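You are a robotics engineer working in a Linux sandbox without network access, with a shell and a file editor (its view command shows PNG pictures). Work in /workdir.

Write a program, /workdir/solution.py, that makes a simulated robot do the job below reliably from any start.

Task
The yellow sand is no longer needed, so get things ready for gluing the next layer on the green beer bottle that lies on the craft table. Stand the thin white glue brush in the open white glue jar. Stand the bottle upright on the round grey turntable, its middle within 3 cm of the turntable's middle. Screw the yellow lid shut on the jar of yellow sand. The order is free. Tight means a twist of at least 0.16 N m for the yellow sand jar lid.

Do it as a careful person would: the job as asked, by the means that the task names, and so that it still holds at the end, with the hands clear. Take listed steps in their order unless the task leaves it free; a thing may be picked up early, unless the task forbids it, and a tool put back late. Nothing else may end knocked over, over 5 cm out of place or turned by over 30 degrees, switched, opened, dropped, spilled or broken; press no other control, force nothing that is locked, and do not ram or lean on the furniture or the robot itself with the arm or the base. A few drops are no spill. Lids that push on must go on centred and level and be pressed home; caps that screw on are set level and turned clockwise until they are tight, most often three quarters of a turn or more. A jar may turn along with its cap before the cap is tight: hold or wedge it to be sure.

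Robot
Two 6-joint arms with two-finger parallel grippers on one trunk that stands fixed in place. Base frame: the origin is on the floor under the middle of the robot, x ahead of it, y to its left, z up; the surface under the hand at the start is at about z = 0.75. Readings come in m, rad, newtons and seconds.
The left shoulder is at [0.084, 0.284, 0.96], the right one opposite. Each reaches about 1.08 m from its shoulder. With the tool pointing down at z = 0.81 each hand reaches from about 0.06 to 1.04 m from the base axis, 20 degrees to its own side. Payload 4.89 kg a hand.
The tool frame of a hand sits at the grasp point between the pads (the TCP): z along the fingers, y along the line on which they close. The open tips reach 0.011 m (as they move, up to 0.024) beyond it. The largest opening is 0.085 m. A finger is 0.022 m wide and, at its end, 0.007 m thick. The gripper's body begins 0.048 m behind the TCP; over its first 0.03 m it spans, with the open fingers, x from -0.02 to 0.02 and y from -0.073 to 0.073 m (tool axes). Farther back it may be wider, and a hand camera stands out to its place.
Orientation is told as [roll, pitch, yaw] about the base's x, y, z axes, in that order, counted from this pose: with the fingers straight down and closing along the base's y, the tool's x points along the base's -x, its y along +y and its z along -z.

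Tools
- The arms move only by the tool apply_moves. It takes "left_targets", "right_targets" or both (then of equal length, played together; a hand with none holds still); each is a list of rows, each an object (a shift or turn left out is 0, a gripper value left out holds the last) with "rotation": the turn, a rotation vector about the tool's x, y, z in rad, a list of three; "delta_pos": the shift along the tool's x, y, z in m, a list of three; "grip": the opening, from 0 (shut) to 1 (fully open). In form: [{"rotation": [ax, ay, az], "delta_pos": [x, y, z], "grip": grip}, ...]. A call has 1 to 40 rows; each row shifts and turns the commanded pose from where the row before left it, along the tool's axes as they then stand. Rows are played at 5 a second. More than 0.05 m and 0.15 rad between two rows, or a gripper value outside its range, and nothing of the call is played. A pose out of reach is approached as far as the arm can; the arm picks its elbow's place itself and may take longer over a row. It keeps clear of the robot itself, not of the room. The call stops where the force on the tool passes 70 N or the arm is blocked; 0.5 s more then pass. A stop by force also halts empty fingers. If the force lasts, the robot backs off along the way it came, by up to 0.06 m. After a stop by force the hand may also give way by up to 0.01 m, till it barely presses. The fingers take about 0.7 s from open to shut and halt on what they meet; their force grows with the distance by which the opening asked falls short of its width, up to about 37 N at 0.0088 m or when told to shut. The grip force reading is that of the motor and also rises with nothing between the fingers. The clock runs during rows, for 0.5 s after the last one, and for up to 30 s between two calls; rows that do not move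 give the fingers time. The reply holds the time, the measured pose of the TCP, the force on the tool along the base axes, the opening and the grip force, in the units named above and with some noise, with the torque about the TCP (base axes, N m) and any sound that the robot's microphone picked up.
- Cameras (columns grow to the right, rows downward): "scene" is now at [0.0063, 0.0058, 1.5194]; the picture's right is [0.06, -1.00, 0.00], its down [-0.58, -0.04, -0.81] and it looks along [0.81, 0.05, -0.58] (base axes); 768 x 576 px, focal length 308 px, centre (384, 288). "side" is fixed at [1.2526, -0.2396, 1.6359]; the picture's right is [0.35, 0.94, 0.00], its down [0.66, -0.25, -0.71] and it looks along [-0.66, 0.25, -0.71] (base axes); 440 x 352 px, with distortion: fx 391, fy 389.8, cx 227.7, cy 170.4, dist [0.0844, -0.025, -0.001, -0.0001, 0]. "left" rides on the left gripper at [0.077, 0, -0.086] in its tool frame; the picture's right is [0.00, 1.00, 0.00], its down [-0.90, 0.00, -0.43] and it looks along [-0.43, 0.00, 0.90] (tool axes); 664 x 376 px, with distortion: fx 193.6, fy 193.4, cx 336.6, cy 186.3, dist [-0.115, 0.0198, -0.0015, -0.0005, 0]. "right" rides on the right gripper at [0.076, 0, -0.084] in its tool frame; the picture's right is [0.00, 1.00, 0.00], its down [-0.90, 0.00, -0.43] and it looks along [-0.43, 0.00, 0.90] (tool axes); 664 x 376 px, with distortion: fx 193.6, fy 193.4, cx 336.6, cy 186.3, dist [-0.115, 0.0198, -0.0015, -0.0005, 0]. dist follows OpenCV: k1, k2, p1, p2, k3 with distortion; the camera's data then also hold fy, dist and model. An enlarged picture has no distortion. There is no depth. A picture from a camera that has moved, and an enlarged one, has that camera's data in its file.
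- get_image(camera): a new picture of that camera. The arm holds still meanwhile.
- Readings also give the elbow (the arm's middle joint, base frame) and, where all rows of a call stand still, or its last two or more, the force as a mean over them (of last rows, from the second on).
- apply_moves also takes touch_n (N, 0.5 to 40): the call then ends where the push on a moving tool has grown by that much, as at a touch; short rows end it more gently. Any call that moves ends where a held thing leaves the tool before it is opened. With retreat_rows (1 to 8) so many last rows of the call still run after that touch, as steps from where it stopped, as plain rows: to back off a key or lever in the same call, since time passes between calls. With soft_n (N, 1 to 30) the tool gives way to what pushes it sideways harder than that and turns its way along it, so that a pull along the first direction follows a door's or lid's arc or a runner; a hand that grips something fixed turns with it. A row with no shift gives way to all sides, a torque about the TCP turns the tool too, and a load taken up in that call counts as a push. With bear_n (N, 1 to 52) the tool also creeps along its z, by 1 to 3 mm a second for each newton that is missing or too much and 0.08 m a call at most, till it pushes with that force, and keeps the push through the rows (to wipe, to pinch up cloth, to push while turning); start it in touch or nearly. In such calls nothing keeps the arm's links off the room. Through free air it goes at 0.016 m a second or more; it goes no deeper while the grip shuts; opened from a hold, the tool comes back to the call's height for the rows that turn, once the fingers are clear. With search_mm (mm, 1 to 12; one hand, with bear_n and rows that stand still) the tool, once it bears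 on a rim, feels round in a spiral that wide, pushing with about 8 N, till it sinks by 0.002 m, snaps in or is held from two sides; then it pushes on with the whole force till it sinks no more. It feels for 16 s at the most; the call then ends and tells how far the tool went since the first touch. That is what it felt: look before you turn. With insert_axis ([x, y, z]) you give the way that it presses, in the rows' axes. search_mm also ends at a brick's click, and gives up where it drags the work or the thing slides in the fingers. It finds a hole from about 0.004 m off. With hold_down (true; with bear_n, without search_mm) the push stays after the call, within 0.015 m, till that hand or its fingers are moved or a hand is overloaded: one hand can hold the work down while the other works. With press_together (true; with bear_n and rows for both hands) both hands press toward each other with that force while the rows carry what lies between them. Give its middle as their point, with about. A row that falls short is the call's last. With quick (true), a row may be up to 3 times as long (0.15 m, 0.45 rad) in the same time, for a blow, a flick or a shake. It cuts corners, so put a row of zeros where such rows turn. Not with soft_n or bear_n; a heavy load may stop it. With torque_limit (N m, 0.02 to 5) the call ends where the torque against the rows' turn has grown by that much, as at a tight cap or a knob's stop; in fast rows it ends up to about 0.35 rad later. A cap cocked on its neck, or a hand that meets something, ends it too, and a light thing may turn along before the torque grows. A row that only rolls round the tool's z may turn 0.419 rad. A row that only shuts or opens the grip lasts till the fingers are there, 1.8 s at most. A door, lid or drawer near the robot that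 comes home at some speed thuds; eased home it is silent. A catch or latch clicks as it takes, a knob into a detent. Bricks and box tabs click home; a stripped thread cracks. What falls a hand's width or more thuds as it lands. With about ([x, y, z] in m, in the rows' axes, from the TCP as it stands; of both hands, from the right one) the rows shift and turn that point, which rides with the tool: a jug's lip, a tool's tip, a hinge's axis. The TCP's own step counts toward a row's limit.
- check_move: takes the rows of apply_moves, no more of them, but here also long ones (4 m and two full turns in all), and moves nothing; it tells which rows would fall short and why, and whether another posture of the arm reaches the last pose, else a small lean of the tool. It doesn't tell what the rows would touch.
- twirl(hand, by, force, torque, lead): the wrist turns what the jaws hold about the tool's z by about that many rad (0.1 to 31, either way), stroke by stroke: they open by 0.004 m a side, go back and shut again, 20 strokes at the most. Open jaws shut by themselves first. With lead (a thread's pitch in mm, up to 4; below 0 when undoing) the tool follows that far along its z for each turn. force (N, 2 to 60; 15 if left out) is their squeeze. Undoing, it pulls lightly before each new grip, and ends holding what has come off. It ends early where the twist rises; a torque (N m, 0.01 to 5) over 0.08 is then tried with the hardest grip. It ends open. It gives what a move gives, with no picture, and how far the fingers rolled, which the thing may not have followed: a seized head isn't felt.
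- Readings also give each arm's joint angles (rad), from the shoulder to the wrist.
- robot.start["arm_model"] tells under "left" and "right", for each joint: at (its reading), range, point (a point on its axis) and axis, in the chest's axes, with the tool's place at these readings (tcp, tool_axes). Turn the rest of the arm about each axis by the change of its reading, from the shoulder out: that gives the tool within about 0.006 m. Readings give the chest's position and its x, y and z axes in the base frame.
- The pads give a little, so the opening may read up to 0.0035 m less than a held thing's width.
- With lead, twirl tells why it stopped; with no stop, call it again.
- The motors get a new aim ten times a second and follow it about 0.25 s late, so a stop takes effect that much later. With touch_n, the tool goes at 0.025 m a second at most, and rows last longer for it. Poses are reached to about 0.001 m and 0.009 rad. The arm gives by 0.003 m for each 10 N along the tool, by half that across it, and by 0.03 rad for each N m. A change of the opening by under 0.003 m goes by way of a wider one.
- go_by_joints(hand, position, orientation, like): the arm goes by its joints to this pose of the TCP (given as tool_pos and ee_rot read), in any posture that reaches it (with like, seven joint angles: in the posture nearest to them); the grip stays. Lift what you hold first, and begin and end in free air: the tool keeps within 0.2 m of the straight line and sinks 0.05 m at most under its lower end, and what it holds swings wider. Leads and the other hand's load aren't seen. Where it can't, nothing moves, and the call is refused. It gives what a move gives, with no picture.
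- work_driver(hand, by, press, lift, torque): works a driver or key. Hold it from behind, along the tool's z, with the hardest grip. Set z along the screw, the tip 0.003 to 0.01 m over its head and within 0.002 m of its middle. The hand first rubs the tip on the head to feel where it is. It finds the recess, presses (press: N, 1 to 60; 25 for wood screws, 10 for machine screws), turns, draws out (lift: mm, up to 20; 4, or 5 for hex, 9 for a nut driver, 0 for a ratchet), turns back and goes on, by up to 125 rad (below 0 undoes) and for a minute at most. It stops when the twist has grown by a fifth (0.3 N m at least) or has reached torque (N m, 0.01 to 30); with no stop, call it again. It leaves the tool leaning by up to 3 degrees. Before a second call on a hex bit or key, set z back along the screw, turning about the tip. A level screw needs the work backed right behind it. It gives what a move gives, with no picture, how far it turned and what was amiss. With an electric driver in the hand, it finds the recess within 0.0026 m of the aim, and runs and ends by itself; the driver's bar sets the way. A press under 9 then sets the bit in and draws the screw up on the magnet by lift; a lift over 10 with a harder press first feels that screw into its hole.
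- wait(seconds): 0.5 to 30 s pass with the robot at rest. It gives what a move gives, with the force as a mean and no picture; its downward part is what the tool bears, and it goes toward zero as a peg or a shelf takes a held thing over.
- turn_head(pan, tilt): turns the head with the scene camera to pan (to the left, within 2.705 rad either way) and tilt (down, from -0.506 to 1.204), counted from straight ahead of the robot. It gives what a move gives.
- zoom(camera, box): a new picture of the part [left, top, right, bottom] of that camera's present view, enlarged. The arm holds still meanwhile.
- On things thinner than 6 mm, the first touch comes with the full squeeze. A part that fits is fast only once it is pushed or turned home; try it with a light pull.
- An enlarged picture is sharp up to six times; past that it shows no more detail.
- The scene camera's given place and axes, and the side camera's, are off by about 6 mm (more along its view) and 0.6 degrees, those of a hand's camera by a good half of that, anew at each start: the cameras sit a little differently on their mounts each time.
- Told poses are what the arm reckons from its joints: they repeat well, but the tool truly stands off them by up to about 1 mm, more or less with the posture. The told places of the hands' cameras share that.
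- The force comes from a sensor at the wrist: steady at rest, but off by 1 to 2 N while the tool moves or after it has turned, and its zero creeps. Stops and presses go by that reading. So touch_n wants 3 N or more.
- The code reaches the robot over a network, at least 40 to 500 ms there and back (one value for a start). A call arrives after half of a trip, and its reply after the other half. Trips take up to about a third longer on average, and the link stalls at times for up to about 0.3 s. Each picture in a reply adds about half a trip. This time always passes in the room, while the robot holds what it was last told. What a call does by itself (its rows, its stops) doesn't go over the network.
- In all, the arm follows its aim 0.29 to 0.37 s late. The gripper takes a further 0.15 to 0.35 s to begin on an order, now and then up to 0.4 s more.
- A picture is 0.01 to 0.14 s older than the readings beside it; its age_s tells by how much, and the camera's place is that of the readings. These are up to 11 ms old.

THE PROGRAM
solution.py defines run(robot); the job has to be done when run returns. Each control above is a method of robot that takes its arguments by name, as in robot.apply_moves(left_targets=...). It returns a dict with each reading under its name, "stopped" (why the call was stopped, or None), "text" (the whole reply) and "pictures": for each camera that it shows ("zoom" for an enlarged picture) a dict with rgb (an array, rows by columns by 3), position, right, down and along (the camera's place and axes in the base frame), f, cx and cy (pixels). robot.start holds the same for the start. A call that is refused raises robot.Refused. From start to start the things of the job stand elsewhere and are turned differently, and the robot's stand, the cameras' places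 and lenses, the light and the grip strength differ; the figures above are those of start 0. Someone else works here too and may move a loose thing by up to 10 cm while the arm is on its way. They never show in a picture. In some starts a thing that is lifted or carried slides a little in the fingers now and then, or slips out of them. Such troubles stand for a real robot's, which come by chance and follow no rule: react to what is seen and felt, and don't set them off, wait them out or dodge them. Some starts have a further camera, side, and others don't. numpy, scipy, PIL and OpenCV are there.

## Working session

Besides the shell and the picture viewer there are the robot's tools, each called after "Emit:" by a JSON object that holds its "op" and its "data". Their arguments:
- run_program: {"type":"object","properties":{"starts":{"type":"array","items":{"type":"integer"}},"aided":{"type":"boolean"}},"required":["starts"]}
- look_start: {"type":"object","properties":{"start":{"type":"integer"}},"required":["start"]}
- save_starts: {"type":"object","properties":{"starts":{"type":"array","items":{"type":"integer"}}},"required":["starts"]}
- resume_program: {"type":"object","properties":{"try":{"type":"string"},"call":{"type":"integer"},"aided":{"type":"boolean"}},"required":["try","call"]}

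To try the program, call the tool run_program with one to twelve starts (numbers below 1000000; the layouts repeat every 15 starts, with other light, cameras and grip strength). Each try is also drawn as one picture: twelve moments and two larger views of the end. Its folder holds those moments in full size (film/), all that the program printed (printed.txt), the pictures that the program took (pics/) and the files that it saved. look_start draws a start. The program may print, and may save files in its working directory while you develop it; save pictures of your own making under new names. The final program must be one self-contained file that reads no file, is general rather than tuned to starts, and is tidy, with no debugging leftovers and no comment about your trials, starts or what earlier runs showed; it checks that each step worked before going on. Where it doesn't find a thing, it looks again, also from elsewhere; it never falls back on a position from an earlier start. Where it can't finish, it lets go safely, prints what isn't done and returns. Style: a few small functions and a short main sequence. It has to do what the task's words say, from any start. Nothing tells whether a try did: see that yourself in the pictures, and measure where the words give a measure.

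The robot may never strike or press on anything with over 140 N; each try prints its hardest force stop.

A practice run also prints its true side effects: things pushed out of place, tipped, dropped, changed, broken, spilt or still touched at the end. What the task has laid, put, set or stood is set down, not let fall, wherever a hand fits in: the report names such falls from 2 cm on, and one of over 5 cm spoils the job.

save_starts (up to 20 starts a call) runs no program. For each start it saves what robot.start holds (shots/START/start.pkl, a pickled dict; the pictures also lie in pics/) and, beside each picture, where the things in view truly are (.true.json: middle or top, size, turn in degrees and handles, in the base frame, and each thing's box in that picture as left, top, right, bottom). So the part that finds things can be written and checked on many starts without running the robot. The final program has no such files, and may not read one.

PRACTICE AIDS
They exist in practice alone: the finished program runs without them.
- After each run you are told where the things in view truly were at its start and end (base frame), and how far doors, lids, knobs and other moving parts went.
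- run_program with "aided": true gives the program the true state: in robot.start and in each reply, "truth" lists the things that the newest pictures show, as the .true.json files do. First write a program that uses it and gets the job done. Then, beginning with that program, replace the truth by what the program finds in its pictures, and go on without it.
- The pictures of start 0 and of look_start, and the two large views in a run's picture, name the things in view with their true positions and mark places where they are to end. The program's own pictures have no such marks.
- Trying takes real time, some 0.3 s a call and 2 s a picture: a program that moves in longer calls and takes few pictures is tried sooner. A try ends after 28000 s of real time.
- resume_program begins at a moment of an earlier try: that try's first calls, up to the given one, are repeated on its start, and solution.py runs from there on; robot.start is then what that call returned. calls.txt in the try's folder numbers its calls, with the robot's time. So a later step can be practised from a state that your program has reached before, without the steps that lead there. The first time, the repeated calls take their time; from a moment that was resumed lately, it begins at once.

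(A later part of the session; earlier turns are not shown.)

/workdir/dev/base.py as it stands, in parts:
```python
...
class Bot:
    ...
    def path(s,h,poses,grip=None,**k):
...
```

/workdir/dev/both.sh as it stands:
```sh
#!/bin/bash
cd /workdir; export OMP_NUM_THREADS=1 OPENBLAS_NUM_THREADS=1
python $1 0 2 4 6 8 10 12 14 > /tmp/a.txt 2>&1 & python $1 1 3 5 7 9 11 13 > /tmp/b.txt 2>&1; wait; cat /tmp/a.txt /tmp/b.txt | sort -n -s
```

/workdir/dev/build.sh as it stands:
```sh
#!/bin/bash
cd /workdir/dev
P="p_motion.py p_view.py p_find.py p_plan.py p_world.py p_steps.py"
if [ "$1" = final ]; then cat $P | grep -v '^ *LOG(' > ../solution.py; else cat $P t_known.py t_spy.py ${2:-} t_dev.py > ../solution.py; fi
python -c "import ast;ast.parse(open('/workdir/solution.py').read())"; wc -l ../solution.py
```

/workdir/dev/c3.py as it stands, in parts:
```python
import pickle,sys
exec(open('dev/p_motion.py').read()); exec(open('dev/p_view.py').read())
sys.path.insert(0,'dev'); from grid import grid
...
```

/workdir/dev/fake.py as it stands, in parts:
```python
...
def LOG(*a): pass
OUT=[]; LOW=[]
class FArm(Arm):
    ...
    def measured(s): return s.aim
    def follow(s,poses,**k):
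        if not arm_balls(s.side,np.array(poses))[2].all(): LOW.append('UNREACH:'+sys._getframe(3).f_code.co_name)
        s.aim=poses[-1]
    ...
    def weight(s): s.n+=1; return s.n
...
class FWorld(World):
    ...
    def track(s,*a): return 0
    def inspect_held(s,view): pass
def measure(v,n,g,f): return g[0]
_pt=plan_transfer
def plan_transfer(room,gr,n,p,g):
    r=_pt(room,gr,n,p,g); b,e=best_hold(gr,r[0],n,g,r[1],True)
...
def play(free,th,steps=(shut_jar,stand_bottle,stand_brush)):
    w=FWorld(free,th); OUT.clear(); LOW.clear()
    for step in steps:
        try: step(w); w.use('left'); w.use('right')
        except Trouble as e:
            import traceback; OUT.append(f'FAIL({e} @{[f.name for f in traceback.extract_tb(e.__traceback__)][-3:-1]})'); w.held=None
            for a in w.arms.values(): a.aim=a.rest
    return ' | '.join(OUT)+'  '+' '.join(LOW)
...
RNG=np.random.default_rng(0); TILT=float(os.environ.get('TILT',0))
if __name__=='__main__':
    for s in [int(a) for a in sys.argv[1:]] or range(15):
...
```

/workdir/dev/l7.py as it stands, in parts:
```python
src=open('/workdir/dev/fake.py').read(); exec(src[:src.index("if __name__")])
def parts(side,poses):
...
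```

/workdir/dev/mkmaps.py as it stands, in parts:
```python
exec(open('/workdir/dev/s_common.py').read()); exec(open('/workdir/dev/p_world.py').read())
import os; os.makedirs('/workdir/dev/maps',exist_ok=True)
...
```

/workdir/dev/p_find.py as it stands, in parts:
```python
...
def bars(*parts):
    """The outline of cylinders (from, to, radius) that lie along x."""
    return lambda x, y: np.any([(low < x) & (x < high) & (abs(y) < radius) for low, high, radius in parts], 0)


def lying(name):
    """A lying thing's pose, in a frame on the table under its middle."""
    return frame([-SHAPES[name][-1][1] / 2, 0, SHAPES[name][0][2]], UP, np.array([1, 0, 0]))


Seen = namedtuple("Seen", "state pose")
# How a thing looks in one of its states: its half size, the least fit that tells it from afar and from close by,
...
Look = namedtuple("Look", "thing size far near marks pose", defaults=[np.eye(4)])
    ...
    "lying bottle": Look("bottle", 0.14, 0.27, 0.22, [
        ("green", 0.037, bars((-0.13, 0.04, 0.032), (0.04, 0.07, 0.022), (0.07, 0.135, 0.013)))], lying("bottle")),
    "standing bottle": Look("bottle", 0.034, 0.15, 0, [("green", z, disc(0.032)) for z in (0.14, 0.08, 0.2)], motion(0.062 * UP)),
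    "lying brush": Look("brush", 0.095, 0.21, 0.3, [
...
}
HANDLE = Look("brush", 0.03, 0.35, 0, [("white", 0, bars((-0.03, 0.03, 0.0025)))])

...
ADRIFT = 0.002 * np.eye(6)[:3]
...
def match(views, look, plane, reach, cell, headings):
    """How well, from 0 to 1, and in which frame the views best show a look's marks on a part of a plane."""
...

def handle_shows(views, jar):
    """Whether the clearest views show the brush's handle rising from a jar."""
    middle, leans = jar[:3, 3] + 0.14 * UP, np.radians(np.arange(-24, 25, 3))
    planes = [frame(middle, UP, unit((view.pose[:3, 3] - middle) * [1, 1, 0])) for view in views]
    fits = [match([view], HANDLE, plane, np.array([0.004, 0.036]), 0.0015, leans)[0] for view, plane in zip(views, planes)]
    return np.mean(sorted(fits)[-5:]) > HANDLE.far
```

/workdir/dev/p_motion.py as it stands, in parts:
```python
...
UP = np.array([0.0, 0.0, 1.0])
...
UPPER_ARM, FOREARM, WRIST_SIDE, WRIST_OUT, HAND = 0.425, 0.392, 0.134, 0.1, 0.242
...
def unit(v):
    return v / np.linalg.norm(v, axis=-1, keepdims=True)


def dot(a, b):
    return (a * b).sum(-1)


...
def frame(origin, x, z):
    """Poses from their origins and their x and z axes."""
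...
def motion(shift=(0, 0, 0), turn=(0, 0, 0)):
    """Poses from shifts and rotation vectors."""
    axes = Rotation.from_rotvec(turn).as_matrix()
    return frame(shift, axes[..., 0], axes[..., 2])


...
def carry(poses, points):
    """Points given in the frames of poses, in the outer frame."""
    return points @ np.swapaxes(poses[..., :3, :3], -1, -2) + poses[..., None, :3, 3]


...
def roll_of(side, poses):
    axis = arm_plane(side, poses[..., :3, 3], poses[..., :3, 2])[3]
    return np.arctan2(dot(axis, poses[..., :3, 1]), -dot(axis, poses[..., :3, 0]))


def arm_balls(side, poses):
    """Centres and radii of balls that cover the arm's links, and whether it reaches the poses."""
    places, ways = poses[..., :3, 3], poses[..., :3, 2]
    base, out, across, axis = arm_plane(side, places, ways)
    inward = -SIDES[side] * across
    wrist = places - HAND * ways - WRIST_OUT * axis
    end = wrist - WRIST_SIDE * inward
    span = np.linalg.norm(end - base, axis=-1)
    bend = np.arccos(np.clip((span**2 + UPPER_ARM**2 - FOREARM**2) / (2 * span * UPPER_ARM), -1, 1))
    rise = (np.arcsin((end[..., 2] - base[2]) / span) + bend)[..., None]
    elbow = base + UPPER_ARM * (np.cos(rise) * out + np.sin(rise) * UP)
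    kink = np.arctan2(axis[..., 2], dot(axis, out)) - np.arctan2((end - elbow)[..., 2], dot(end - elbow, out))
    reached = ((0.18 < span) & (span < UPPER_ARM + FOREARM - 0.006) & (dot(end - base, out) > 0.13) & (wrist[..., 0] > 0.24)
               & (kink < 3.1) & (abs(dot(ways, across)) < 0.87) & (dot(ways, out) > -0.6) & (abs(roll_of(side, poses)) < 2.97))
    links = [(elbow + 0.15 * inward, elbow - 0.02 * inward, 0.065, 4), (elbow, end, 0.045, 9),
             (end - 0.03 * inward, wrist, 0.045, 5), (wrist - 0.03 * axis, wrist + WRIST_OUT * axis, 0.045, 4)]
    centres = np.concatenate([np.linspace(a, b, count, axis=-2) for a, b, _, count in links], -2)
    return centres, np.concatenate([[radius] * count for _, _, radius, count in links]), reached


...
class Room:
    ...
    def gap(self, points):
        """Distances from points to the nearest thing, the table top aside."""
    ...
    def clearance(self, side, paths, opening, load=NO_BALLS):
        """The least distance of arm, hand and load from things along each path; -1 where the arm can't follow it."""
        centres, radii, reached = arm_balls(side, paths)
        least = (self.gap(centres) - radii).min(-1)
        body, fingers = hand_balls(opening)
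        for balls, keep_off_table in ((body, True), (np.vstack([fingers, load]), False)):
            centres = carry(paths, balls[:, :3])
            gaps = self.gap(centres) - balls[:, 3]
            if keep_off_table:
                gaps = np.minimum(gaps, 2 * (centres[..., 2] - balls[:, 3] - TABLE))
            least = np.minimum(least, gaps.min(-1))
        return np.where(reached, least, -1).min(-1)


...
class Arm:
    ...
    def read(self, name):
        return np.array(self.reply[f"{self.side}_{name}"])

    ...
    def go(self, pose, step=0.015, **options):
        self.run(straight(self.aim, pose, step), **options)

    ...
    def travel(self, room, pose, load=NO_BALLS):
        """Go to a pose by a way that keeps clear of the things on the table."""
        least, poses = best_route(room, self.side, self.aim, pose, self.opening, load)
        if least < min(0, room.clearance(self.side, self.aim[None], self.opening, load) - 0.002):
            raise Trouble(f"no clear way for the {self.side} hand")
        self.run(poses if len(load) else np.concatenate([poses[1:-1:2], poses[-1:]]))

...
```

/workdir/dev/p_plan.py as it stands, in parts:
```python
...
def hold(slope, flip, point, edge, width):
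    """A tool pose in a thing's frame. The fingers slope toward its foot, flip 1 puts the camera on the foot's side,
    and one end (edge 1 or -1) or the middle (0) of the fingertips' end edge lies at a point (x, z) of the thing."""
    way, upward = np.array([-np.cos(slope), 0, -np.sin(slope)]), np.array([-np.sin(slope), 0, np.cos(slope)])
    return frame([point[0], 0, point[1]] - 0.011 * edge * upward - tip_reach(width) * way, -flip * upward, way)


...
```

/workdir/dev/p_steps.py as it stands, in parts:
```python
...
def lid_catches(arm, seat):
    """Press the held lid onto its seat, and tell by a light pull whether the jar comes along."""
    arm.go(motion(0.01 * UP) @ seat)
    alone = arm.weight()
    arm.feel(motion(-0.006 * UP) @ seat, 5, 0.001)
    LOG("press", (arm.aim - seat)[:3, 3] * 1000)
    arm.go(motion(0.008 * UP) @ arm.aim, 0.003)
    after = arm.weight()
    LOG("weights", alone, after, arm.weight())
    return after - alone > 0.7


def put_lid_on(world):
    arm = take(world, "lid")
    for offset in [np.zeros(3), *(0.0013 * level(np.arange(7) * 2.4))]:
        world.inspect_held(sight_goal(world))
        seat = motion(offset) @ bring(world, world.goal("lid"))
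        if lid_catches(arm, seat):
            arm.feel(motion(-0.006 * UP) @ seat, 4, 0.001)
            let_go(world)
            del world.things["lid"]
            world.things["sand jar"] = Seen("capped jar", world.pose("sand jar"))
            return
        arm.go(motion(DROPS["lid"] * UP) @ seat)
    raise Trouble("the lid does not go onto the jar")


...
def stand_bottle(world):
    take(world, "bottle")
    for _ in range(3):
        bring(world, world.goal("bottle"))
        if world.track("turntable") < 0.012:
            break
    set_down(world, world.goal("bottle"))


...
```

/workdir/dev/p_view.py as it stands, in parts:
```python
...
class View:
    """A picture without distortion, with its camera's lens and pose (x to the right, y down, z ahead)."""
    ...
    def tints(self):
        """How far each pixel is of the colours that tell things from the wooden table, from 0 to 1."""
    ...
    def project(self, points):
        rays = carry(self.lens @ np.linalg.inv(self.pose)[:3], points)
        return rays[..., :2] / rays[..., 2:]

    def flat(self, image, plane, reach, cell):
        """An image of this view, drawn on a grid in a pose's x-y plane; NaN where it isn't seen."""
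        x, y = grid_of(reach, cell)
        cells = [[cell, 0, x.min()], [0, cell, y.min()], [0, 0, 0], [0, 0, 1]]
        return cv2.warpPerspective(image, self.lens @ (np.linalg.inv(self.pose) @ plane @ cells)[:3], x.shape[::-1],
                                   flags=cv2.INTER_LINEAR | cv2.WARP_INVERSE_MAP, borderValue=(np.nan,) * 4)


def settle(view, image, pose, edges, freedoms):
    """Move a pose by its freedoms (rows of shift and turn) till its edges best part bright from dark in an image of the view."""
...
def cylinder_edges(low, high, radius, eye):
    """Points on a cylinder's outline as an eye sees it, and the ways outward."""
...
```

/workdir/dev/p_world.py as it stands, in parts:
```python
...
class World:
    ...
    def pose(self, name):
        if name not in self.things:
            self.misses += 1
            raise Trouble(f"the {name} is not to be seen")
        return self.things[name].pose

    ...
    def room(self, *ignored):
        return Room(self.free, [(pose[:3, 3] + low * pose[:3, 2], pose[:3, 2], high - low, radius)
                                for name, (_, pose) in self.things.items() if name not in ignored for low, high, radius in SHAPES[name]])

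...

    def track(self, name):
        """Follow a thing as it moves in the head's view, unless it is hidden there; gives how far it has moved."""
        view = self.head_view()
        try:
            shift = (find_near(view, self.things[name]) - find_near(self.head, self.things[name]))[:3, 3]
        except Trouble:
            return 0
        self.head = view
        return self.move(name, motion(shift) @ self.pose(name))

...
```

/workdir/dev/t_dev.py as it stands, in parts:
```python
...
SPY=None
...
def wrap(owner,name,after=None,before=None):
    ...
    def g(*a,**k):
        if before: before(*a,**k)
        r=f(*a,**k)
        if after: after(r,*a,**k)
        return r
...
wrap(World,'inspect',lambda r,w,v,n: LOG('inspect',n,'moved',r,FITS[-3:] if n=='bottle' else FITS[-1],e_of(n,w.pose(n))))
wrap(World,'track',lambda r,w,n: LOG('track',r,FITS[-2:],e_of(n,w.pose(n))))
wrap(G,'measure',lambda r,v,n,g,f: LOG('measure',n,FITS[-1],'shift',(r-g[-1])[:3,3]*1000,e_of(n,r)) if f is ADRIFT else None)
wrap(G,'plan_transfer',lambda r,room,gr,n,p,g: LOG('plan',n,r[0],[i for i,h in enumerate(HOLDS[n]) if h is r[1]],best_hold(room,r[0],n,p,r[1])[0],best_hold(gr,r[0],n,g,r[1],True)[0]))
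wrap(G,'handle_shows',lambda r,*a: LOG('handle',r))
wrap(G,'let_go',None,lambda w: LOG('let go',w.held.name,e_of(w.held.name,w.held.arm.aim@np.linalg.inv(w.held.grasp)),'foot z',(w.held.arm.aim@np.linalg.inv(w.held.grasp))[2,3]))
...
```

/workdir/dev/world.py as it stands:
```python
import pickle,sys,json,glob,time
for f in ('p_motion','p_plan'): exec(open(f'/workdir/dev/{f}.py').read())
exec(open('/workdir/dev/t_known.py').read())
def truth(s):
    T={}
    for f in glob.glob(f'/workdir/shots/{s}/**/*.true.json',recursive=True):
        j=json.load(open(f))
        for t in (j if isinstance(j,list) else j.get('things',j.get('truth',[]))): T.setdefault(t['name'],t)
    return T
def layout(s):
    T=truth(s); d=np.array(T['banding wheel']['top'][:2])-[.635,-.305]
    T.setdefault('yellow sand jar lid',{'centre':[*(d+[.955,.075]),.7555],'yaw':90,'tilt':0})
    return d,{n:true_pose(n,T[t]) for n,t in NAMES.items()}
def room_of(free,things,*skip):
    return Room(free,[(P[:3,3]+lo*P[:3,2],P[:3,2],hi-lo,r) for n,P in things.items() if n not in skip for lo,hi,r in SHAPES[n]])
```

```bash
cd /workdir; python - <<'E'
import re
p='dev/p_motion.py'; s=open(p).read()
s=s.replace('''    """Centres and radii of balls that cover the arm's links, and whether it reaches the poses."""''','''    """Centres and radii of balls that cover the arm's links, and how far the poses lie inside its reach."""''')
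old=s[s.index("    reached = ("):s.index("    links = [")]
new='''    slack = np.min([3 * (span - 0.175), 8 * (UPPER_ARM + FOREARM - 0.005 - span), dot(end - base, out) - 0.11, wrist[..., 0] - 0.225,
                    0.5 * (3.13 - kink), 0.89 - abs(dot(ways, across)), dot(ways, out) + 0.62, 0.5 * (3 - abs(roll_of(side, poses)))], 0)
'''
s=s.replace(old,new)
s=s.replace("for _, _, radius, count in links]), reached","for _, _, radius, count in links]), slack")
s=s.replace('''        """The least distance of arm, hand and load from things along each path; -1 where the arm can't follow it."""
        centres, radii, reached = arm_balls(side, paths)
        least = (self.gap(centres) - radii).min(-1)''','''        """The least distance of arm, hand and load from things, or from the limits of the reach, along each path."""
        centres, radii, slack = arm_balls(side, paths)
        least = np.minimum((self.gap(centres) - radii).min(-1), slack)''')
s=s.replace("        return np.where(reached, least, -1).min(-1)","        return least.min(-1)")
open(p,'w').write(s)
p='dev/fake.py'; s=open(p).read()
s=s.replace("if not arm_balls(s.side,np.array(poses))[2].all():","if arm_balls(s.side,np.array(poses))[2].min()<0:")
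open(p,'w').write(s)
E
time dev/both.sh dev/fake.py
```

```text
0 lid l1 13/56 az48 | san l0 48/44 az54 | bot r1 16/43 az24 | bru l0 26/59 az102  carry_to<bring:10
1 lid l2 57/46 az-54 | san r0 34/31 az54 | bot r2 58/49 az30 | bru l0 26/64 az102  carry_to<bring:11 carry_to<bring:9
2 lid l1 40/64 az-96 | san l0 59/59 az-102 | bot r0 70/42 az24 | bru l0 33/39 az108  carry_to<bring:10
3 lid l1 57/31 az102 | san l0 26/24 az96 | bot r0 60/43 az18 | bru l0 26/60 az96  carry_to<bring:10 carry_to<bring:8
4 lid l0 39/43 az-114 | san l0 34/29 az-114 | bot r0 17/27 az-0 | bru l0 30/59 az96  carry_to<bring:10 carry_to<bring:11 carry_to<bring:9
5 lid l1 58/41 az-108 | san l0 38/33 az-96 | bot r0 16/43 az18 | bru l0 26/61 az96  carry_to<bring:10 carry_to<bring:11
6 lid l1 55/36 az-66 | san l0 39/36 az108 | bot r0 60/43 az18 | bru l0 26/59 az96  carry_to<bring:10
7 lid l2 58/44 az-36 | san r1 58/58 az42 | bot r2 58/43 az30 | bru l0 33/39 az108  carry_to<bring:11 carry_to<bring:9
8 lid l2 41/40 az-42 | san r1 35/35 az72 | bot r0 70/42 az24 | bru l0 33/39 az108  carry_to<bring:11
9 lid l2 57/26 az24 | san l0 17/15 az138 | bot r0 55/40 az12 | bru l2 22/50 az96  carry_to<bring:11 carry_to<bring:5
10 lid l0 30/30 az-60 | san l0 20/19 az-162 | bot r2 58/49 az30 | bru l0 26/59 az96  carry_to<bring:10 carry_to<bring:9
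11 lid l3 26/76 az-78 | san l0 68/68 az-84 | bot r0 63/42 az24 | bru l0 33/39 az108  carry_to<bring:11
12 lid r0 40/35 az102 | san l0 32/29 az102 | bot r2 22/47 az24 | bru l2 7/55 az96  carry_to<bring:10 carry_to<bring:9
13 lid l1 19/38 az54 | san r0 37/37 az60 | bot r0 70/42 az24 | bru l0 33/39 az108  carry_to<bring:10
14 lid l4 17/37 az-102 | san l0 41/41 az48 | bot r0 63/42 az24 | bru l0 33/39 az108  carry_to<bring:10
real	4m11.217s
user	7m49.876s
sys	0m2.378s
```

```bash
cd /workdir; dev/build.sh; uptime
```

```text
1064 ../solution.py
 10:20:47 up  5:48,  0 users,  load average: 1.57, 1.10, 0.48
```

Emit:
{"op": "run_program", "data": {"starts": [1], "aided": true}}

```text
start 1: the program ran to its end; ended at 563 s after 303 calls; force stops 0; side effects: none; picture: runs/021_start1/film.png
truly, at the start (base frame, m): glue brush middle [0.643, 0.381, 0.754], turned -110.0 degrees; glue jar middle [0.528, 0.353, 0.797], turned 90.0 degrees; beer bottle middle [0.564, 0.19, 0.787], turned -148.0 degrees; banding wheel top [0.585, -0.355, 0.812], turned 90.0 degrees; yellow sand jar middle [0.913, -0.067, 0.789], turned 44.0 degrees; small spray bottle trigger middle [0.54, -0.23, 0.93], turned to -0.0 degrees (shut 0.0, open 20.0); pink paint tube cap middle [0.515, 0.422, 0.845], turned 37.0 degrees; paint bottle cap middle [0.5, 0.437, 0.85], turned 60.0 degrees; white paint tube cap middle [0.525, 0.458, 0.846], turned 108.0 degrees; paint bottle cap middle [0.489, 0.456, 0.862], turned 110.0 degrees; purple paint tube cap middle [0.465, 0.436, 0.845], turned -67.0 degrees; small spray bottle middle [0.51, -0.235, 0.862], turned -170.0 degrees; pink paint tube middle [0.512, 0.426, 0.8], turned 37.0 degrees; red sand jar lid middle [0.508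, -0.14, 0.826], turned 87.0 degrees; white paint tube middle [0.52, 0.457, 0.801], turned 108.0 degrees; paint bottle middle [0.5, 0.437, 0.804], turned 60.0 degrees
truly, at the end (base frame, m): glue brush middle [0.526, 0.352, 0.846], turned -86.0 degrees; glue jar middle [0.528, 0.353, 0.797], turned 90.0 degrees; beer bottle middle [0.597, -0.345, 0.951], turned 154.0 degrees; banding wheel top [0.585, -0.355, 0.812], turned 90.0 degrees; yellow sand jar middle [0.911, -0.07, 0.789], turned 50.0 degrees; spares drawer middle [0.541, -0.579, 0.867], slid to 0.0 (shut 0.0, open 0.095); mini drawer chest middle [0.535, -0.63, 0.835], turned 90.0 degrees; paint bottle cap middle [0.489, 0.456, 0.862], turned 110.0 degrees; white paint tube cap middle [0.525, 0.458, 0.846], turned 108.0 degrees; paint bottle cap middle [0.5, 0.437, 0.85], turned 60.0 degrees; sticks drawer middle [0.541, -0.579, 0.785], slid to 0.0 (shut 0.0, open 0.095); purple paint tube cap middle [0.465, 0.436, 0.845], turned -67.0 degrees; pink paint tube cap middle [0.515, 0.422, 0.845], turned 37.0 degrees; glue stick middle [0.495, -0.485, 0.798], turned 90.0 degrees; white paint tube middle [0.52, 0.457, 0.801], turned 108.0 degrees; paint bottle middle [0.489, 0.456, 0.81], turned 110.0 degrees
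truly, parts that move: small spray bottle trigger turns from 0 (shut) to 20 (open) degrees: -0 at the start, -0 to -0 on the way, -0 at the end; spares drawer slides from 0 (shut) to 95 (open) mm: 0 at the start, 0 to 0 on the way, 0 at the end; sticks drawer slides from 0 (shut) to 95 (open) mm: 0 at the start, 0 to 0 on the way, 0 at the end; tubes drawer slides from 0 (shut) to 95 (open) mm: 0 at the start, 0 to 0 on the way, 0 at the end; corks drawer slides from 0 (shut) to 95 (open) mm: 0 at the start, 0 to 0 on the way, 0 at the end; dial turns from 0 (shut) to 355 (open) degrees: 0 at the start, 0 to 0 on the way, 0 at the end; banding wheel plate turns from 0 (shut) to 360 (open) degrees: -0 at the start, -0.2 to -0 on the way, -0.1 at the end
  [113] MOVED yellow sand jar [ 0.912 -0.068  0.79 ] -> [ 0.912 -0.068  0.797] yaw 44.0 tilt 2 tools [array([ 0.913, -0.066,  0.857]), array([ 0.52 , -0.659,  1.2  ])]
  [120] MOVED yellow sand jar [ 0.912 -0.068  0.797] -> [ 0.911 -0.068  0.79 ] yaw 44.0 tilt 2 tools [array([ 0.912, -0.066,  0.849]), array([ 0.52 , -0.659,  1.2  ])]
  [192] SLIDE yellow sand jar lid by [ 3.4 -0.8 -1.2] at [0.62  0.099 1.135] tilt 0
  [368] SLIDE beer bottle by [ 4.2 -0.1  0.7] at [ 0.583 -0.354  0.993] tilt 4
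  [378] LEFT HAND beer bottle [ 0.584 -0.353  0.953] -> [ 0.597 -0.345  0.951] yaw 154.0 tilt 0 tools [array([0.52 , 0.659, 1.201]), array([ 0.585, -0.353,  0.945])]
The job is done.
```

```bash
cd /workdir; ls runs | tail -3; cut -c1-330 runs/021_start1/log.txt
```

```text
019_start0
020_start35
021_start1
[54] fits turntable=55 glue jar=32 open jar=24 capped jar=6 lid=53 lying bottle=49 standing bottle=8 lying brush=33
[54] SURVEY lying brush [-2.5  4.4  0. ]a0.5t1 | glue jar [-5.5  4.5 -0.5]a0.0t0 | lying bottle [-4.  2.  1.]a0.5t90 | turntable [-1.   1.5  0. ]a0.0tNone | lid [-2.5  4.5  0.5]a0.0t0 | open jar [-3.5  3.   0. ]a0.0t0
[54] plan lid left [1] 0.035 0.034
[86] inspect lid moved 0.004 88 [-1.3  0.9  0.5]a0.0t0
[101] inspect sand jar moved 0.004 47 [-1.1 -0.2  0. ]a0.0t0
[101] measure lid s69 shift [-0.291 -1.266 -1.001] [-1.  -0.3 -0.9]a0.3t0
[112] press [ 0.467 -0.041 -0.103]
[117] weights -0.7 1.4 1.4
[120] let go lid [-0.6  0.1 -0.7]a0.2t2 foot z 0.823
[124] plan sand jar left [4] 0.03 0.028
[129] inspect sand jar moved 0.002 85 [-0.3 -0.2  0. ]a0.0t0
[171] measure lid s81 shift [-0.6  -0.12 -0.2 ] [-1.6 -0.1  0.3]a0.0t1
[192] twirl {'stopped': 'the twist at the wrist rose to the torque asked for', 't': 192.5, 'fingers rolled': 4.485, 'strokes': 3}
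[234] let go sand jar [-0.2  0.8  1.2]a0.1t0 foot z 0.751
[292] fits turntable=54 glue jar=32 open jar=9 capped jar=48 lid=8 lying bottle=49 standing bottle=8 lying brush=35
[292] SURVEY capped jar [0. 2. 0.]a0.0t0 | glue jar [-4.   3.  -0.5]a0.0t0 | lying brush [-1.1  4.   0. ]a0.5t1 | lying bottle [-3.5  1.1  1. ]a0.5t90 | turntable [-1.   1.5  0. ]a0.0tNone
[292] plan bottle right [2] 0.056 0.05
[324] inspect bottle moved 0.004 ['29', 's67', 's67'] [-0.7  3.2  1. ]a0.3t90
[355] lifted [ 0.4  0.7 -4.2] [ 0.01  0.11 -0.07] com z 0.112 38.6 0.075
[369] track 0.0 ['22', '29'] [-1.   1.9  0. ]a0.0tNone
[376] let go bottle [0.6 0.2 7. ]a0.4t4 foot z 0.821
[436] fits turntable=46 glue jar=31 open jar=3 capped jar=49 lid=8 lying bottle=14 standing bottle=28 lying brush=33
[436] SURVEY glue jar [-4.   4.5 -0.5]a0.0t0 | lying brush [-1.1  4.   0. ]a0.0t1 | turntable [-1.   1.5  0. ]a0.0tNone | standing bottle [-1.  -3.5  0. ]a0.0t0 | capped jar [0. 2. 0.]a0.0t0
[436] plan brush left [0] 0.029 0.054
[466] inspect brush moved 0.005 52 [-0.7 -0.9  0. ]a0.0t1
[492] inspect glue jar moved 0.005 21 [-2.   0.1 -0.5]a0.0t0
[505] let go brush [-0.1  0.5 -1.5]a0.1t89 foot z 0.753
[563] fits turntable=46 glue jar=30 open jar=3 capped jar=48 lid=8 lying bottle=14 standing bottle=28 lying brush=14
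[563] SURVEY glue jar [-5.5  3.  -0.5]a0.0t0 | turntable [-1.   1.5  0. ]a0.0tNone | standing bottle [-2.5 -3.5  0. ]a0.0t0 | capped jar [0. 2. 0.]a0.0t0
[563] handle True
```

View /workdir/runs/021_start1/film.png

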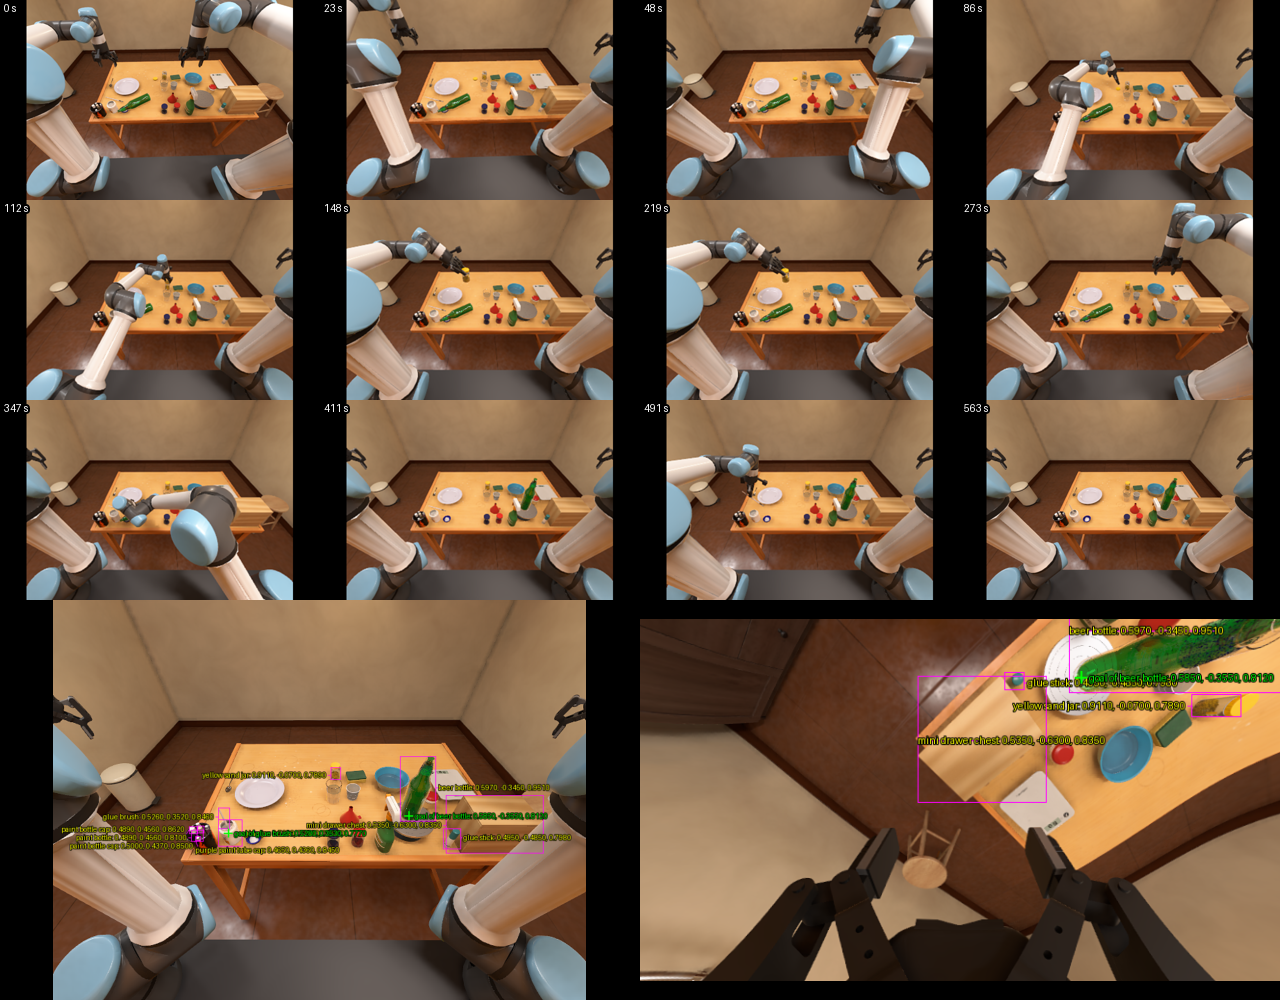

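```bash
cd /workdir; cat > dev/m2.py <<'E'
import pickle,cv2,numpy as np
out=[]
for run in ('021_start1','020_start35'):
    P=pickle.load(open(f'/workdir/runs/{run}/pics.pkl','rb'))
    for p in P:
        if p['tag']=='close': print(run,p['cam'],round(p['t']),cv2.imdecode(p['rgb'],1).shape,round(p['f']),end=' | ')
        if p['tag']=='close' and p['cam']=='scene':
            im=cv2.imdecode(p['rgb'],1)[...,::-1]; out.append(cv2.resize(im[80:380,400:768],None,fx=1.7,fy=1.7,interpolation=cv2.INTER_CUBIC))
cv2.imwrite('/workdir/out/m2.png',np.hstack(out))
E
python dev/m2.py
```

```text
021_start1 left 86 (377, 664, 3) 333 | 021_start1 left 101 (377, 664, 3) 333 | 021_start1 left 129 (377, 664, 3) 333 | 021_start1 left 171 (377, 664, 3) 333 | 021_start1 right 324 (376, 664, 3) 194 | 021_start1 scene 369 (576, 768, 3) 330 | 021_start1 left 466 (376, 664, 3) 194 | 021_start1 left 492 (376, 664, 3) 194 | 020_start35 left 75 (377, 664, 3) 333 | 020_start35 left 92 (377, 664, 3) 333 | 020_start35 left 118 (377, 664, 3) 333 | 020_start35 left 246 (377, 664, 3) 333 | 020_start35 left 371 (377, 664, 3) 333 | 020_start35 left 493 (377, 664, 3) 333 | 020_start35 right 619 (376, 664, 3) 194 | 020_start35 scene 654 (576, 768, 3) 382 | 020_start35 right 654 (376, 664, 3) 194 | 020_start35 left 736 (376, 664, 3) 194 | 020_start35 left 759 (376, 664, 3) 194 | 
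```

View /workdir/out/m2.png

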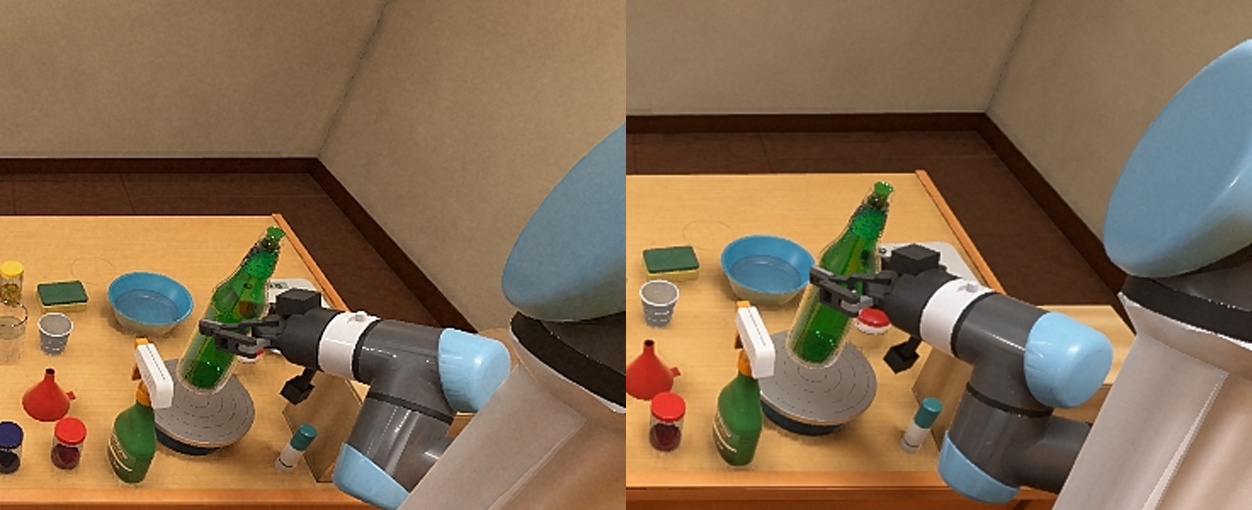

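```bash
cd /workdir; cat > dev/m3.py <<'E'
src=open('/workdir/dev/fake.py').read(); exec(src[:src.index("if __name__")])
np.set_printoptions(precision=3,suppress=True,linewidth=200)
out=[]
for run,k in (('021_start1',2),('020_start35',0)):
    P=pickle.load(open(f'/workdir/runs/{run}/pics.pkl','rb'))
    p=[p for p in P if p['tag']=='close' and p['cam']=='scene'][0]; p['rgb']=cv2.imdecode(p['rgb'],1); v=View(p)
    tool=p['tools']['right']; grasp=hold(np.arcsin(-tool[2,2]),1,(-0.013,0.118 if k else 0.136),0,0.076); t=p['truth']['beer bottle']; print(t, np.arcsin(-tool[2,2]))
    for cyls in ([(0.008,0.17,0.0327)],[(0.008,0.17,0.0327),(0.235,0.27,0.012)]):
      edges=lambda eye: np.concatenate([cylinder_edges(*c,eye) for c in cyls],1)
      F=np.array([(0.004,0,0,0,0,0),(0,0,0.005,0,0,0),(-0.003,0,0,0,0.025,0)])
      t0=time.time()
      fits=[settle(v,v.tints['green'],tool@motion(turn=(0,a,0))@np.linalg.inv(grasp),edges,F) for a in np.arange(-2,3)*0.2]
      print([f'{f:.2f}/{np.degrees(np.arccos(P[2,2])):.1f}' for f,P in fits],time.time()-t0)
      f,Q=max(fits,key=lambda r:r[0]); print(carry(Q,np.array([0.139*UP]))[0]-t['centre'],Q[:3,2])
    im=cv2.resize(np.hstack([v.rgb[150:350,470:630,::-1],np.dstack([v.tints['green'][150:350,470:630]*255]*3)]),None,fx=2.2,fy=2.2,interpolation=cv2.INTER_CUBIC).clip(0,255).astype(np.uint8)
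    for u in v.project(carry(Q,edges(carry(np.linalg.inv(Q),v.pose[:3,3])[0])[0])):
        for dx in (0,160): cv2.circle(im,tuple(np.rint((u-(470-dx,150)+0.5)*2.2-0.5).astype(int)),0,(0,0,255),-1)
    out.append(im)
cv2.imwrite('/workdir/out/m3.png',np.hstack(out))
E
python dev/m3.py
```

```text
{'name': 'beer bottle', 'centre': [0.583, -0.354, 0.993], 'size': [0.077, 0.077, 0.278], 'yaw': 154.0, 'tilt': 4, 'foot_top_z': [0.851, 1.136]} 0.4517613878919583
['0.07/23.2', '0.15/5.4', '0.15/5.4', '0.11/2.5', '0.07/15.8'] 1.231123685836792
[-0.007 -0.004 -0.007] [-0.078 -0.051  0.996]
['0.07/15.0', '0.15/4.8', '0.15/4.8', '0.09/3.6', '0.04/19.7'] 1.603426456451416
[-0.007 -0.004 -0.   ] [-0.07  -0.046  0.996]
{'name': 'beer bottle', 'centre': [0.635, -0.304, 0.983], 'size': [0.077, 0.077, 0.278], 'yaw': 148.0, 'tilt': 5, 'foot_top_z': [0.84, 1.127]} 0.3016743053046235
['0.06/22.3', '0.14/6.8', '0.14/7.0', '0.09/4.3', '0.05/14.6'] 0.8058757781982422
[-0.004 -0.002  0.004] [-0.107 -0.058  0.993]
['0.07/17.6', '0.15/6.7', '0.15/6.6', '0.09/4.7', '0.03/16.5'] 1.4357061386108398
[-0.004 -0.002  0.006] [-0.102 -0.055  0.993]
```

View /workdir/out/m3.png

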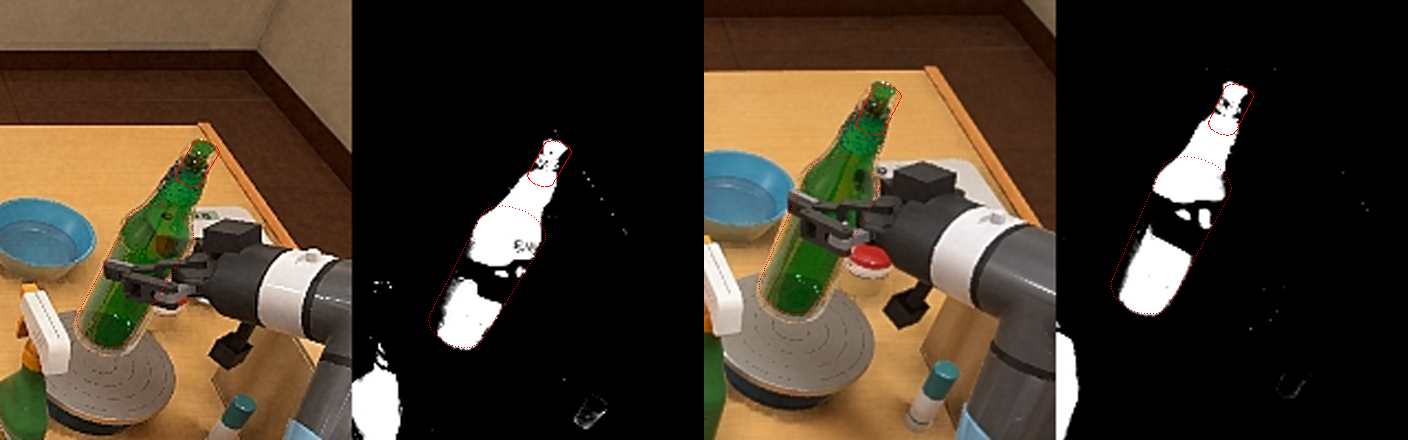

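```bash
cd /workdir; cat > dev/m4.py <<'E'
src=open('/workdir/dev/fake.py').read(); exec(src[:src.index("if __name__")])
np.set_printoptions(precision=3,suppress=True,linewidth=200)
out=[]
for run,k in (('021_start1',2),('020_start35',0)):
    P=pickle.load(open(f'/workdir/runs/{run}/pics.pkl','rb'))
    p=[p for p in P if p['tag']=='close' and p['cam']=='scene'][0]; p['rgb']=cv2.imdecode(p['rgb'],1); v=View(p)
    tool=p['tools']['right']; middle=tool[:3,3]; eye=v.pose[:3,3]
    plane=frame(middle,UP,unit((eye-middle)*[1,1,0]))
    for B in (bars((-0.13, 0.04, 0.032), (0.04, 0.07, 0.022), (0.07, 0.135, 0.013)),bars((-0.13, 0.06, 0.031), (0.06, 0.1, 0.019), (0.1, 0.15, 0.012))):
        L=Look('bottle',0.16,0,0,[('green',0,B)]); t0=time.time()
        R=[match([v],L,plane,0.05,0.002,[a]) for a in np.radians(np.arange(-30,31,1))]
        print([round(float(r[0]),2) for r in R[::3]],time.time()-t0)
        fit,found=max(R,key=lambda r:r[0])
        axis=unit(np.cross(np.cross(found[:3,0],found[:3,3]-eye),tool[:3,1])); print(fit,axis,np.degrees(np.arccos(abs(axis[2]))),found[:3,3]-middle)
    out.append(np.rot90(np.nan_to_num(v.flat(v.rgb,plane,np.array([0.22,0.1]),0.001)))[...,::-1].astype(np.uint8))
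cv2.imwrite('/workdir/out/m4.png',np.hstack(out))
E
python dev/m4.py
```

```text
[0.07, 0.1, 0.11, 0.11, 0.12, 0.11, 0.13, 0.19, 0.25, 0.28, 0.26, 0.19, 0.13, 0.13, 0.13, 0.12, 0.09, 0.08, 0.07, 0.07, 0.06] 1.7186496257781982
0.28382945 [-0.062 -0.042  0.997] 4.280669363506751 [-0.004 -0.007  0.004]
[0.08, 0.1, 0.11, 0.12, 0.11, 0.13, 0.15, 0.17, 0.23, 0.32, 0.24, 0.19, 0.16, 0.14, 0.11, 0.1, 0.08, 0.08, 0.07, 0.05, 0.07] 1.492631435394287
0.32158354 [-0.062 -0.042  0.997] 4.27744115290393 [-0.004 -0.007 -0.012]
[0.08, 0.08, 0.09, 0.1, 0.13, 0.12, 0.14, 0.18, 0.26, 0.26, 0.23, 0.15, 0.12, 0.1, 0.11, 0.11, 0.08, 0.07, 0.07, 0.07, 0.07] 1.496497631072998
0.271938 [-0.07  -0.041  0.997] 4.6678591818769934 [ 0.     0.    -0.016]
[0.08, 0.07, 0.09, 0.11, 0.13, 0.12, 0.14, 0.19, 0.28, 0.27, 0.2, 0.14, 0.15, 0.1, 0.1, 0.09, 0.08, 0.07, 0.07, 0.07, 0.07] 1.4395012855529785
0.30190784 [-0.089 -0.05   0.995] 5.848823173581692 [ 0.     0.    -0.032]
```

```bash
cd /workdir; ls -l --time-style=full-iso runs/021_start1 | head; python - <<'E'
p='dev/p_find.py'; s=open(p).read()
s=s.replace('''Seen = namedtuple("Seen", "state pose")''','''BOTTLE = bars((-0.13, 0.04, 0.032), (0.04, 0.07, 0.022), (0.07, 0.135, 0.013))
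Seen = namedtuple("Seen", "state pose")''')
s=s.replace('''0.22, [
        ("green", 0.037, bars((-0.13, 0.04, 0.032), (0.04, 0.07, 0.022), (0.07, 0.135, 0.013)))], lying("bottle")),''','''0.22, [("green", 0.037, BOTTLE)], lying("bottle")),''')
s=s.replace('''HANDLE = Look(''','''HELD_BOTTLE = Look("bottle", 0.14, 0.18, 0, [("green", 0, BOTTLE)])
HANDLE = Look(''')
old=s[s.index("def handle_shows"):]
new='''def match_upright(view, look, middle, reach, cell, step):
    """How well and in which frame a view shows a look that stands about upright at a point."""
    plane = frame(middle, UP, unit((view.pose[:3, 3] - middle) * [1, 1, 0]))
    return match([view], look, plane, np.array(reach), cell, np.radians(np.arange(-24, 25, step)))


def bottle_lean(view, tool):
    """By what angle a bottle that is held about upright leans about the fingers' closing line; 0 if the view doesn't tell."""
    fit, found = match_upright(view, HELD_BOTTLE, tool[:3, 3], (0.06, 0.04), 0.002, 1)
    normal = unit(np.cross(found[:3, 0], found[:3, 3] - view.pose[:3, 3]))
    sideways = normal @ np.cross(tool[:3, 1], UP)
    return np.arctan(-normal[2] / sideways) if fit > HELD_BOTTLE.far and abs(sideways) > 0.3 else 0


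def handle_shows(views, jar):
    """Whether the clearest views show the brush's handle rising from a jar."""
    fits = [match_upright(view, HANDLE, jar[:3, 3] + 0.14 * UP, (0.004, 0.036), 0.0015, 3)[0] for view in views]
    return np.mean(sorted(fits)[-5:]) > HANDLE.far
'''
s=s.replace(old,new); open(p,'w').write(s)

p='dev/p_world.py'; s=open(p).read()
s=s.replace('''    def track(self, name):
        """Follow a thing as it moves in the head's view, unless it is hidden there; gives how far it has moved."""
        view = self.head_view()
''','''    def track(self, view, name):
        """Follow a thing as it moves in the head's view, unless it is hidden there; gives how far it has moved."""
''')
s=s[:s.index("    def inspect_held")]+'''    def inspect_lid(self, view):
        """Measure how the held lid sits in the fingers now."""
        name, arm, grasp, _ = self.held
        pose = measure(view, name, [arm.measured() @ np.linalg.inv(grasp)], ADRIFT)
        self.held = self.held._replace(grasp=np.linalg.inv(pose) @ arm.measured())

    def inspect_lean(self, view):
        """Measure how the held bottle has turned between the pads; gives that angle."""
        lean = bottle_lean(view, self.held.arm.aim)
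        self.held = self.held._replace(grasp=self.held.grasp @ motion(turn=(0, -lean, 0)))
        return abs(lean)
'''
open(p,'w').write(s)

p='dev/p_steps.py'; s=open(p).read()
s=s.replace("world.inspect_held(","world.inspect_lid(")
s=s.replace('''        if world.track("turntable") < 0.012:
            break
''','''        view = world.head_view()
        moved, lean = world.track(view, "turntable"), world.inspect_lean(view)
        if moved < 0.012 and lean < 0.04:
            break
''')
s=s.replace('''    LOG("press", (arm.aim - seat)[:3, 3] * 1000)
    arm.go(motion(0.008 * UP) @ arm.aim, 0.003)
    after = arm.weight()
    LOG("weights", alone, after, arm.weight())
    return after - alone > 0.7
''','''    LOG("press", (arm.aim - seat)[:3, 3] * 1000)
    arm.go(motion(0.008 * UP) @ arm.aim, 0.003)
    return arm.weight() - alone > 0.7
''')
open(p,'w').write(s)

p='dev/t_dev.py'; s=open(p).read()
s=s.replace("wrap(World,'track',lambda r,w,n:","wrap(World,'track',lambda r,w,v,n:")
s=s.replace("wrap(G,'handle_shows',lambda r,*a: LOG('handle',r))","""UPF=[]
wrap(G,'match_upright',lambda r,*a: UPF.append(r[0]))
wrap(G,'handle_shows',lambda r,*a: LOG('handle',r,np.mean(sorted(UPF[-24:])[-5:])))
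wrap(G,'bottle_lean',lambda r,*a: LOG('lean',np.degrees(r),UPF[-1],'true',SPY.T['beer bottle'].get('tilt')))
wrap(Arm,'weight',lambda r,a: LOG('weight',r))""")
open(p,'w').write(s)
p='dev/fake.py'; s=open(p).read()
s=s.replace("    def inspect_held(s,view): pass","""    def inspect_lid(s,view): pass
    def head_view(s): return None""")
s=s.replace("def measure(v,n,g,f): return g[0]","""def measure(v,n,g,f): return g[0]
LEANS=[]
def bottle_lean(v,t): return LEANS.pop() if LEANS else 0""")
s=s.replace("w=FWorld(free,th); OUT.clear(); LOW.clear()","w=FWorld(free,th); OUT.clear(); LOW.clear(); LEANS[:]=[np.radians(TILT)]")
open(p,'w').write(s)
E
cat > dev/m5.py <<'E'
src=open('/workdir/dev/fake.py').read(); exec(src[:src.index("if __name__")]); exec(open('/workdir/dev/p_find.py').read())
for run in ('021_start1','020_start35'):
    P=pickle.load(open(f'/workdir/runs/{run}/pics.pkl','rb'))
    p=[p for p in P if p['tag']=='close' and p['cam']=='scene'][0]; p['rgb']=cv2.imdecode(p['rgb'],1); v=View(p); T=p['tools']['right']
    a=bottle_lean(v,T); print(np.degrees(a),(T@motion(turn=(0,a,0))@np.linalg.inv(T))[:3,2])
E
python dev/m5.py; for t in 12 -12; do TILT=$t STEPS=stand_bottle dev/both.sh dev/fake.py | tr '\n' ';'; echo; done
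```

```text
total 48268
-rw-r--r-- 1 agent agent     6844 1970-01-01 00:00:00.000000000 +0000 calls.txt
drwxr-xr-x 2 agent agent     4096 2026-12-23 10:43:00.668646876 +0000 film
-rw-r--r-- 1 agent agent  1426407 1970-01-01 00:00:00.000000000 +0000 film.png
-rw-r--r-- 1 agent agent  1800128 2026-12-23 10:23:59.177937903 +0000 free1.npy
-rw-r--r-- 1 agent agent  1800128 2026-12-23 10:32:01.319003766 +0000 free2.npy
-rw-r--r-- 1 agent agent  1800128 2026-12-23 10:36:57.157547578 +0000 free3.npy
-rw-r--r-- 1 agent agent  1800128 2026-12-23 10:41:24.697440539 +0000 free4.npy
-rw-r--r-- 1 agent agent     2447 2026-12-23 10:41:29.112646876 +0000 log.txt
drwxr-xr-x 2 agent agent    12288 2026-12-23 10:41:02.922812519 +0000 pics
-4.4108306309755285 [-0.067 -0.038  0.997]
-5.001337934060459 [-0.079 -0.036  0.996]
0 bot r1 16/43 az24 | FAIL(there is no room to set the bottle down @['stand_bottle', 'bring'])  ;1 bot r2 58/49 az30  carry_to<bring:9 park<use:7;2 bot r0 70/42 az24  park<use:6;3 bot r0 60/43 az18 | FAIL(no clear way for the right hand @['park', 'travel'])  park<use:-5;4 bot r0 17/27 az-0 | FAIL(there is no room to set the bottle down @['stand_bottle', 'bring'])  carry_to<bring:9;5 bot r0 16/43 az18 | FAIL(no clear way for the right hand @['park', 'travel'])  park<use:-5;6 bot r0 60/43 az18  park<use:6;7 bot r2 58/43 az30  carry_to<bring:9 park<use:7;8 bot r0 70/42 az24  park<use:6;9 bot r0 55/40 az12  ;10 bot r2 58/49 az30  carry_to<bring:9 park<use:7;11 bot r0 63/42 az24  ;12 bot r2 22/47 az24  carry_to<bring:9;13 bot r0 70/42 az24  park<use:6;14 bot r0 63/42 az24 | FAIL(no clear way for the right hand @['park', 'travel'])  park<use:-5;
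0 bot r1 16/43 az24  ;1 bot r2 58/49 az30  carry_to<bring:9;2 bot r0 70/42 az24  ;3 bot r0 60/43 az18  ;4 bot r0 17/27 az-0  carry_to<bring:9;5 bot r0 16/43 az18  ;6 bot r0 60/43 az18  ;7 bot r2 58/43 az30  carry_to<bring:9;8 bot r0 70/42 az24  ;9 bot r0 55/40 az12  ;10 bot r2 58/49 az30  carry_to<bring:9;11 bot r0 63/42 az24  ;12 bot r2 22/47 az24  carry_to<bring:9;13 bot r0 70/42 az24  ;14 bot r0 63/42 az24  ;
```

```bash
cd /workdir; python - <<'E'
p='dev/p_motion.py'; s=open(p).read()
s=s.replace("if least < min(0, room.clearance(self.side, self.aim[None], self.opening, load) - 0.002):","if least < min(0, room.clearance(self.side, self.aim[None], self.opening, load)) - 0.005:")
open(p,'w').write(s)
E
dev/build.sh
```

```text
1086 ../solution.py
```

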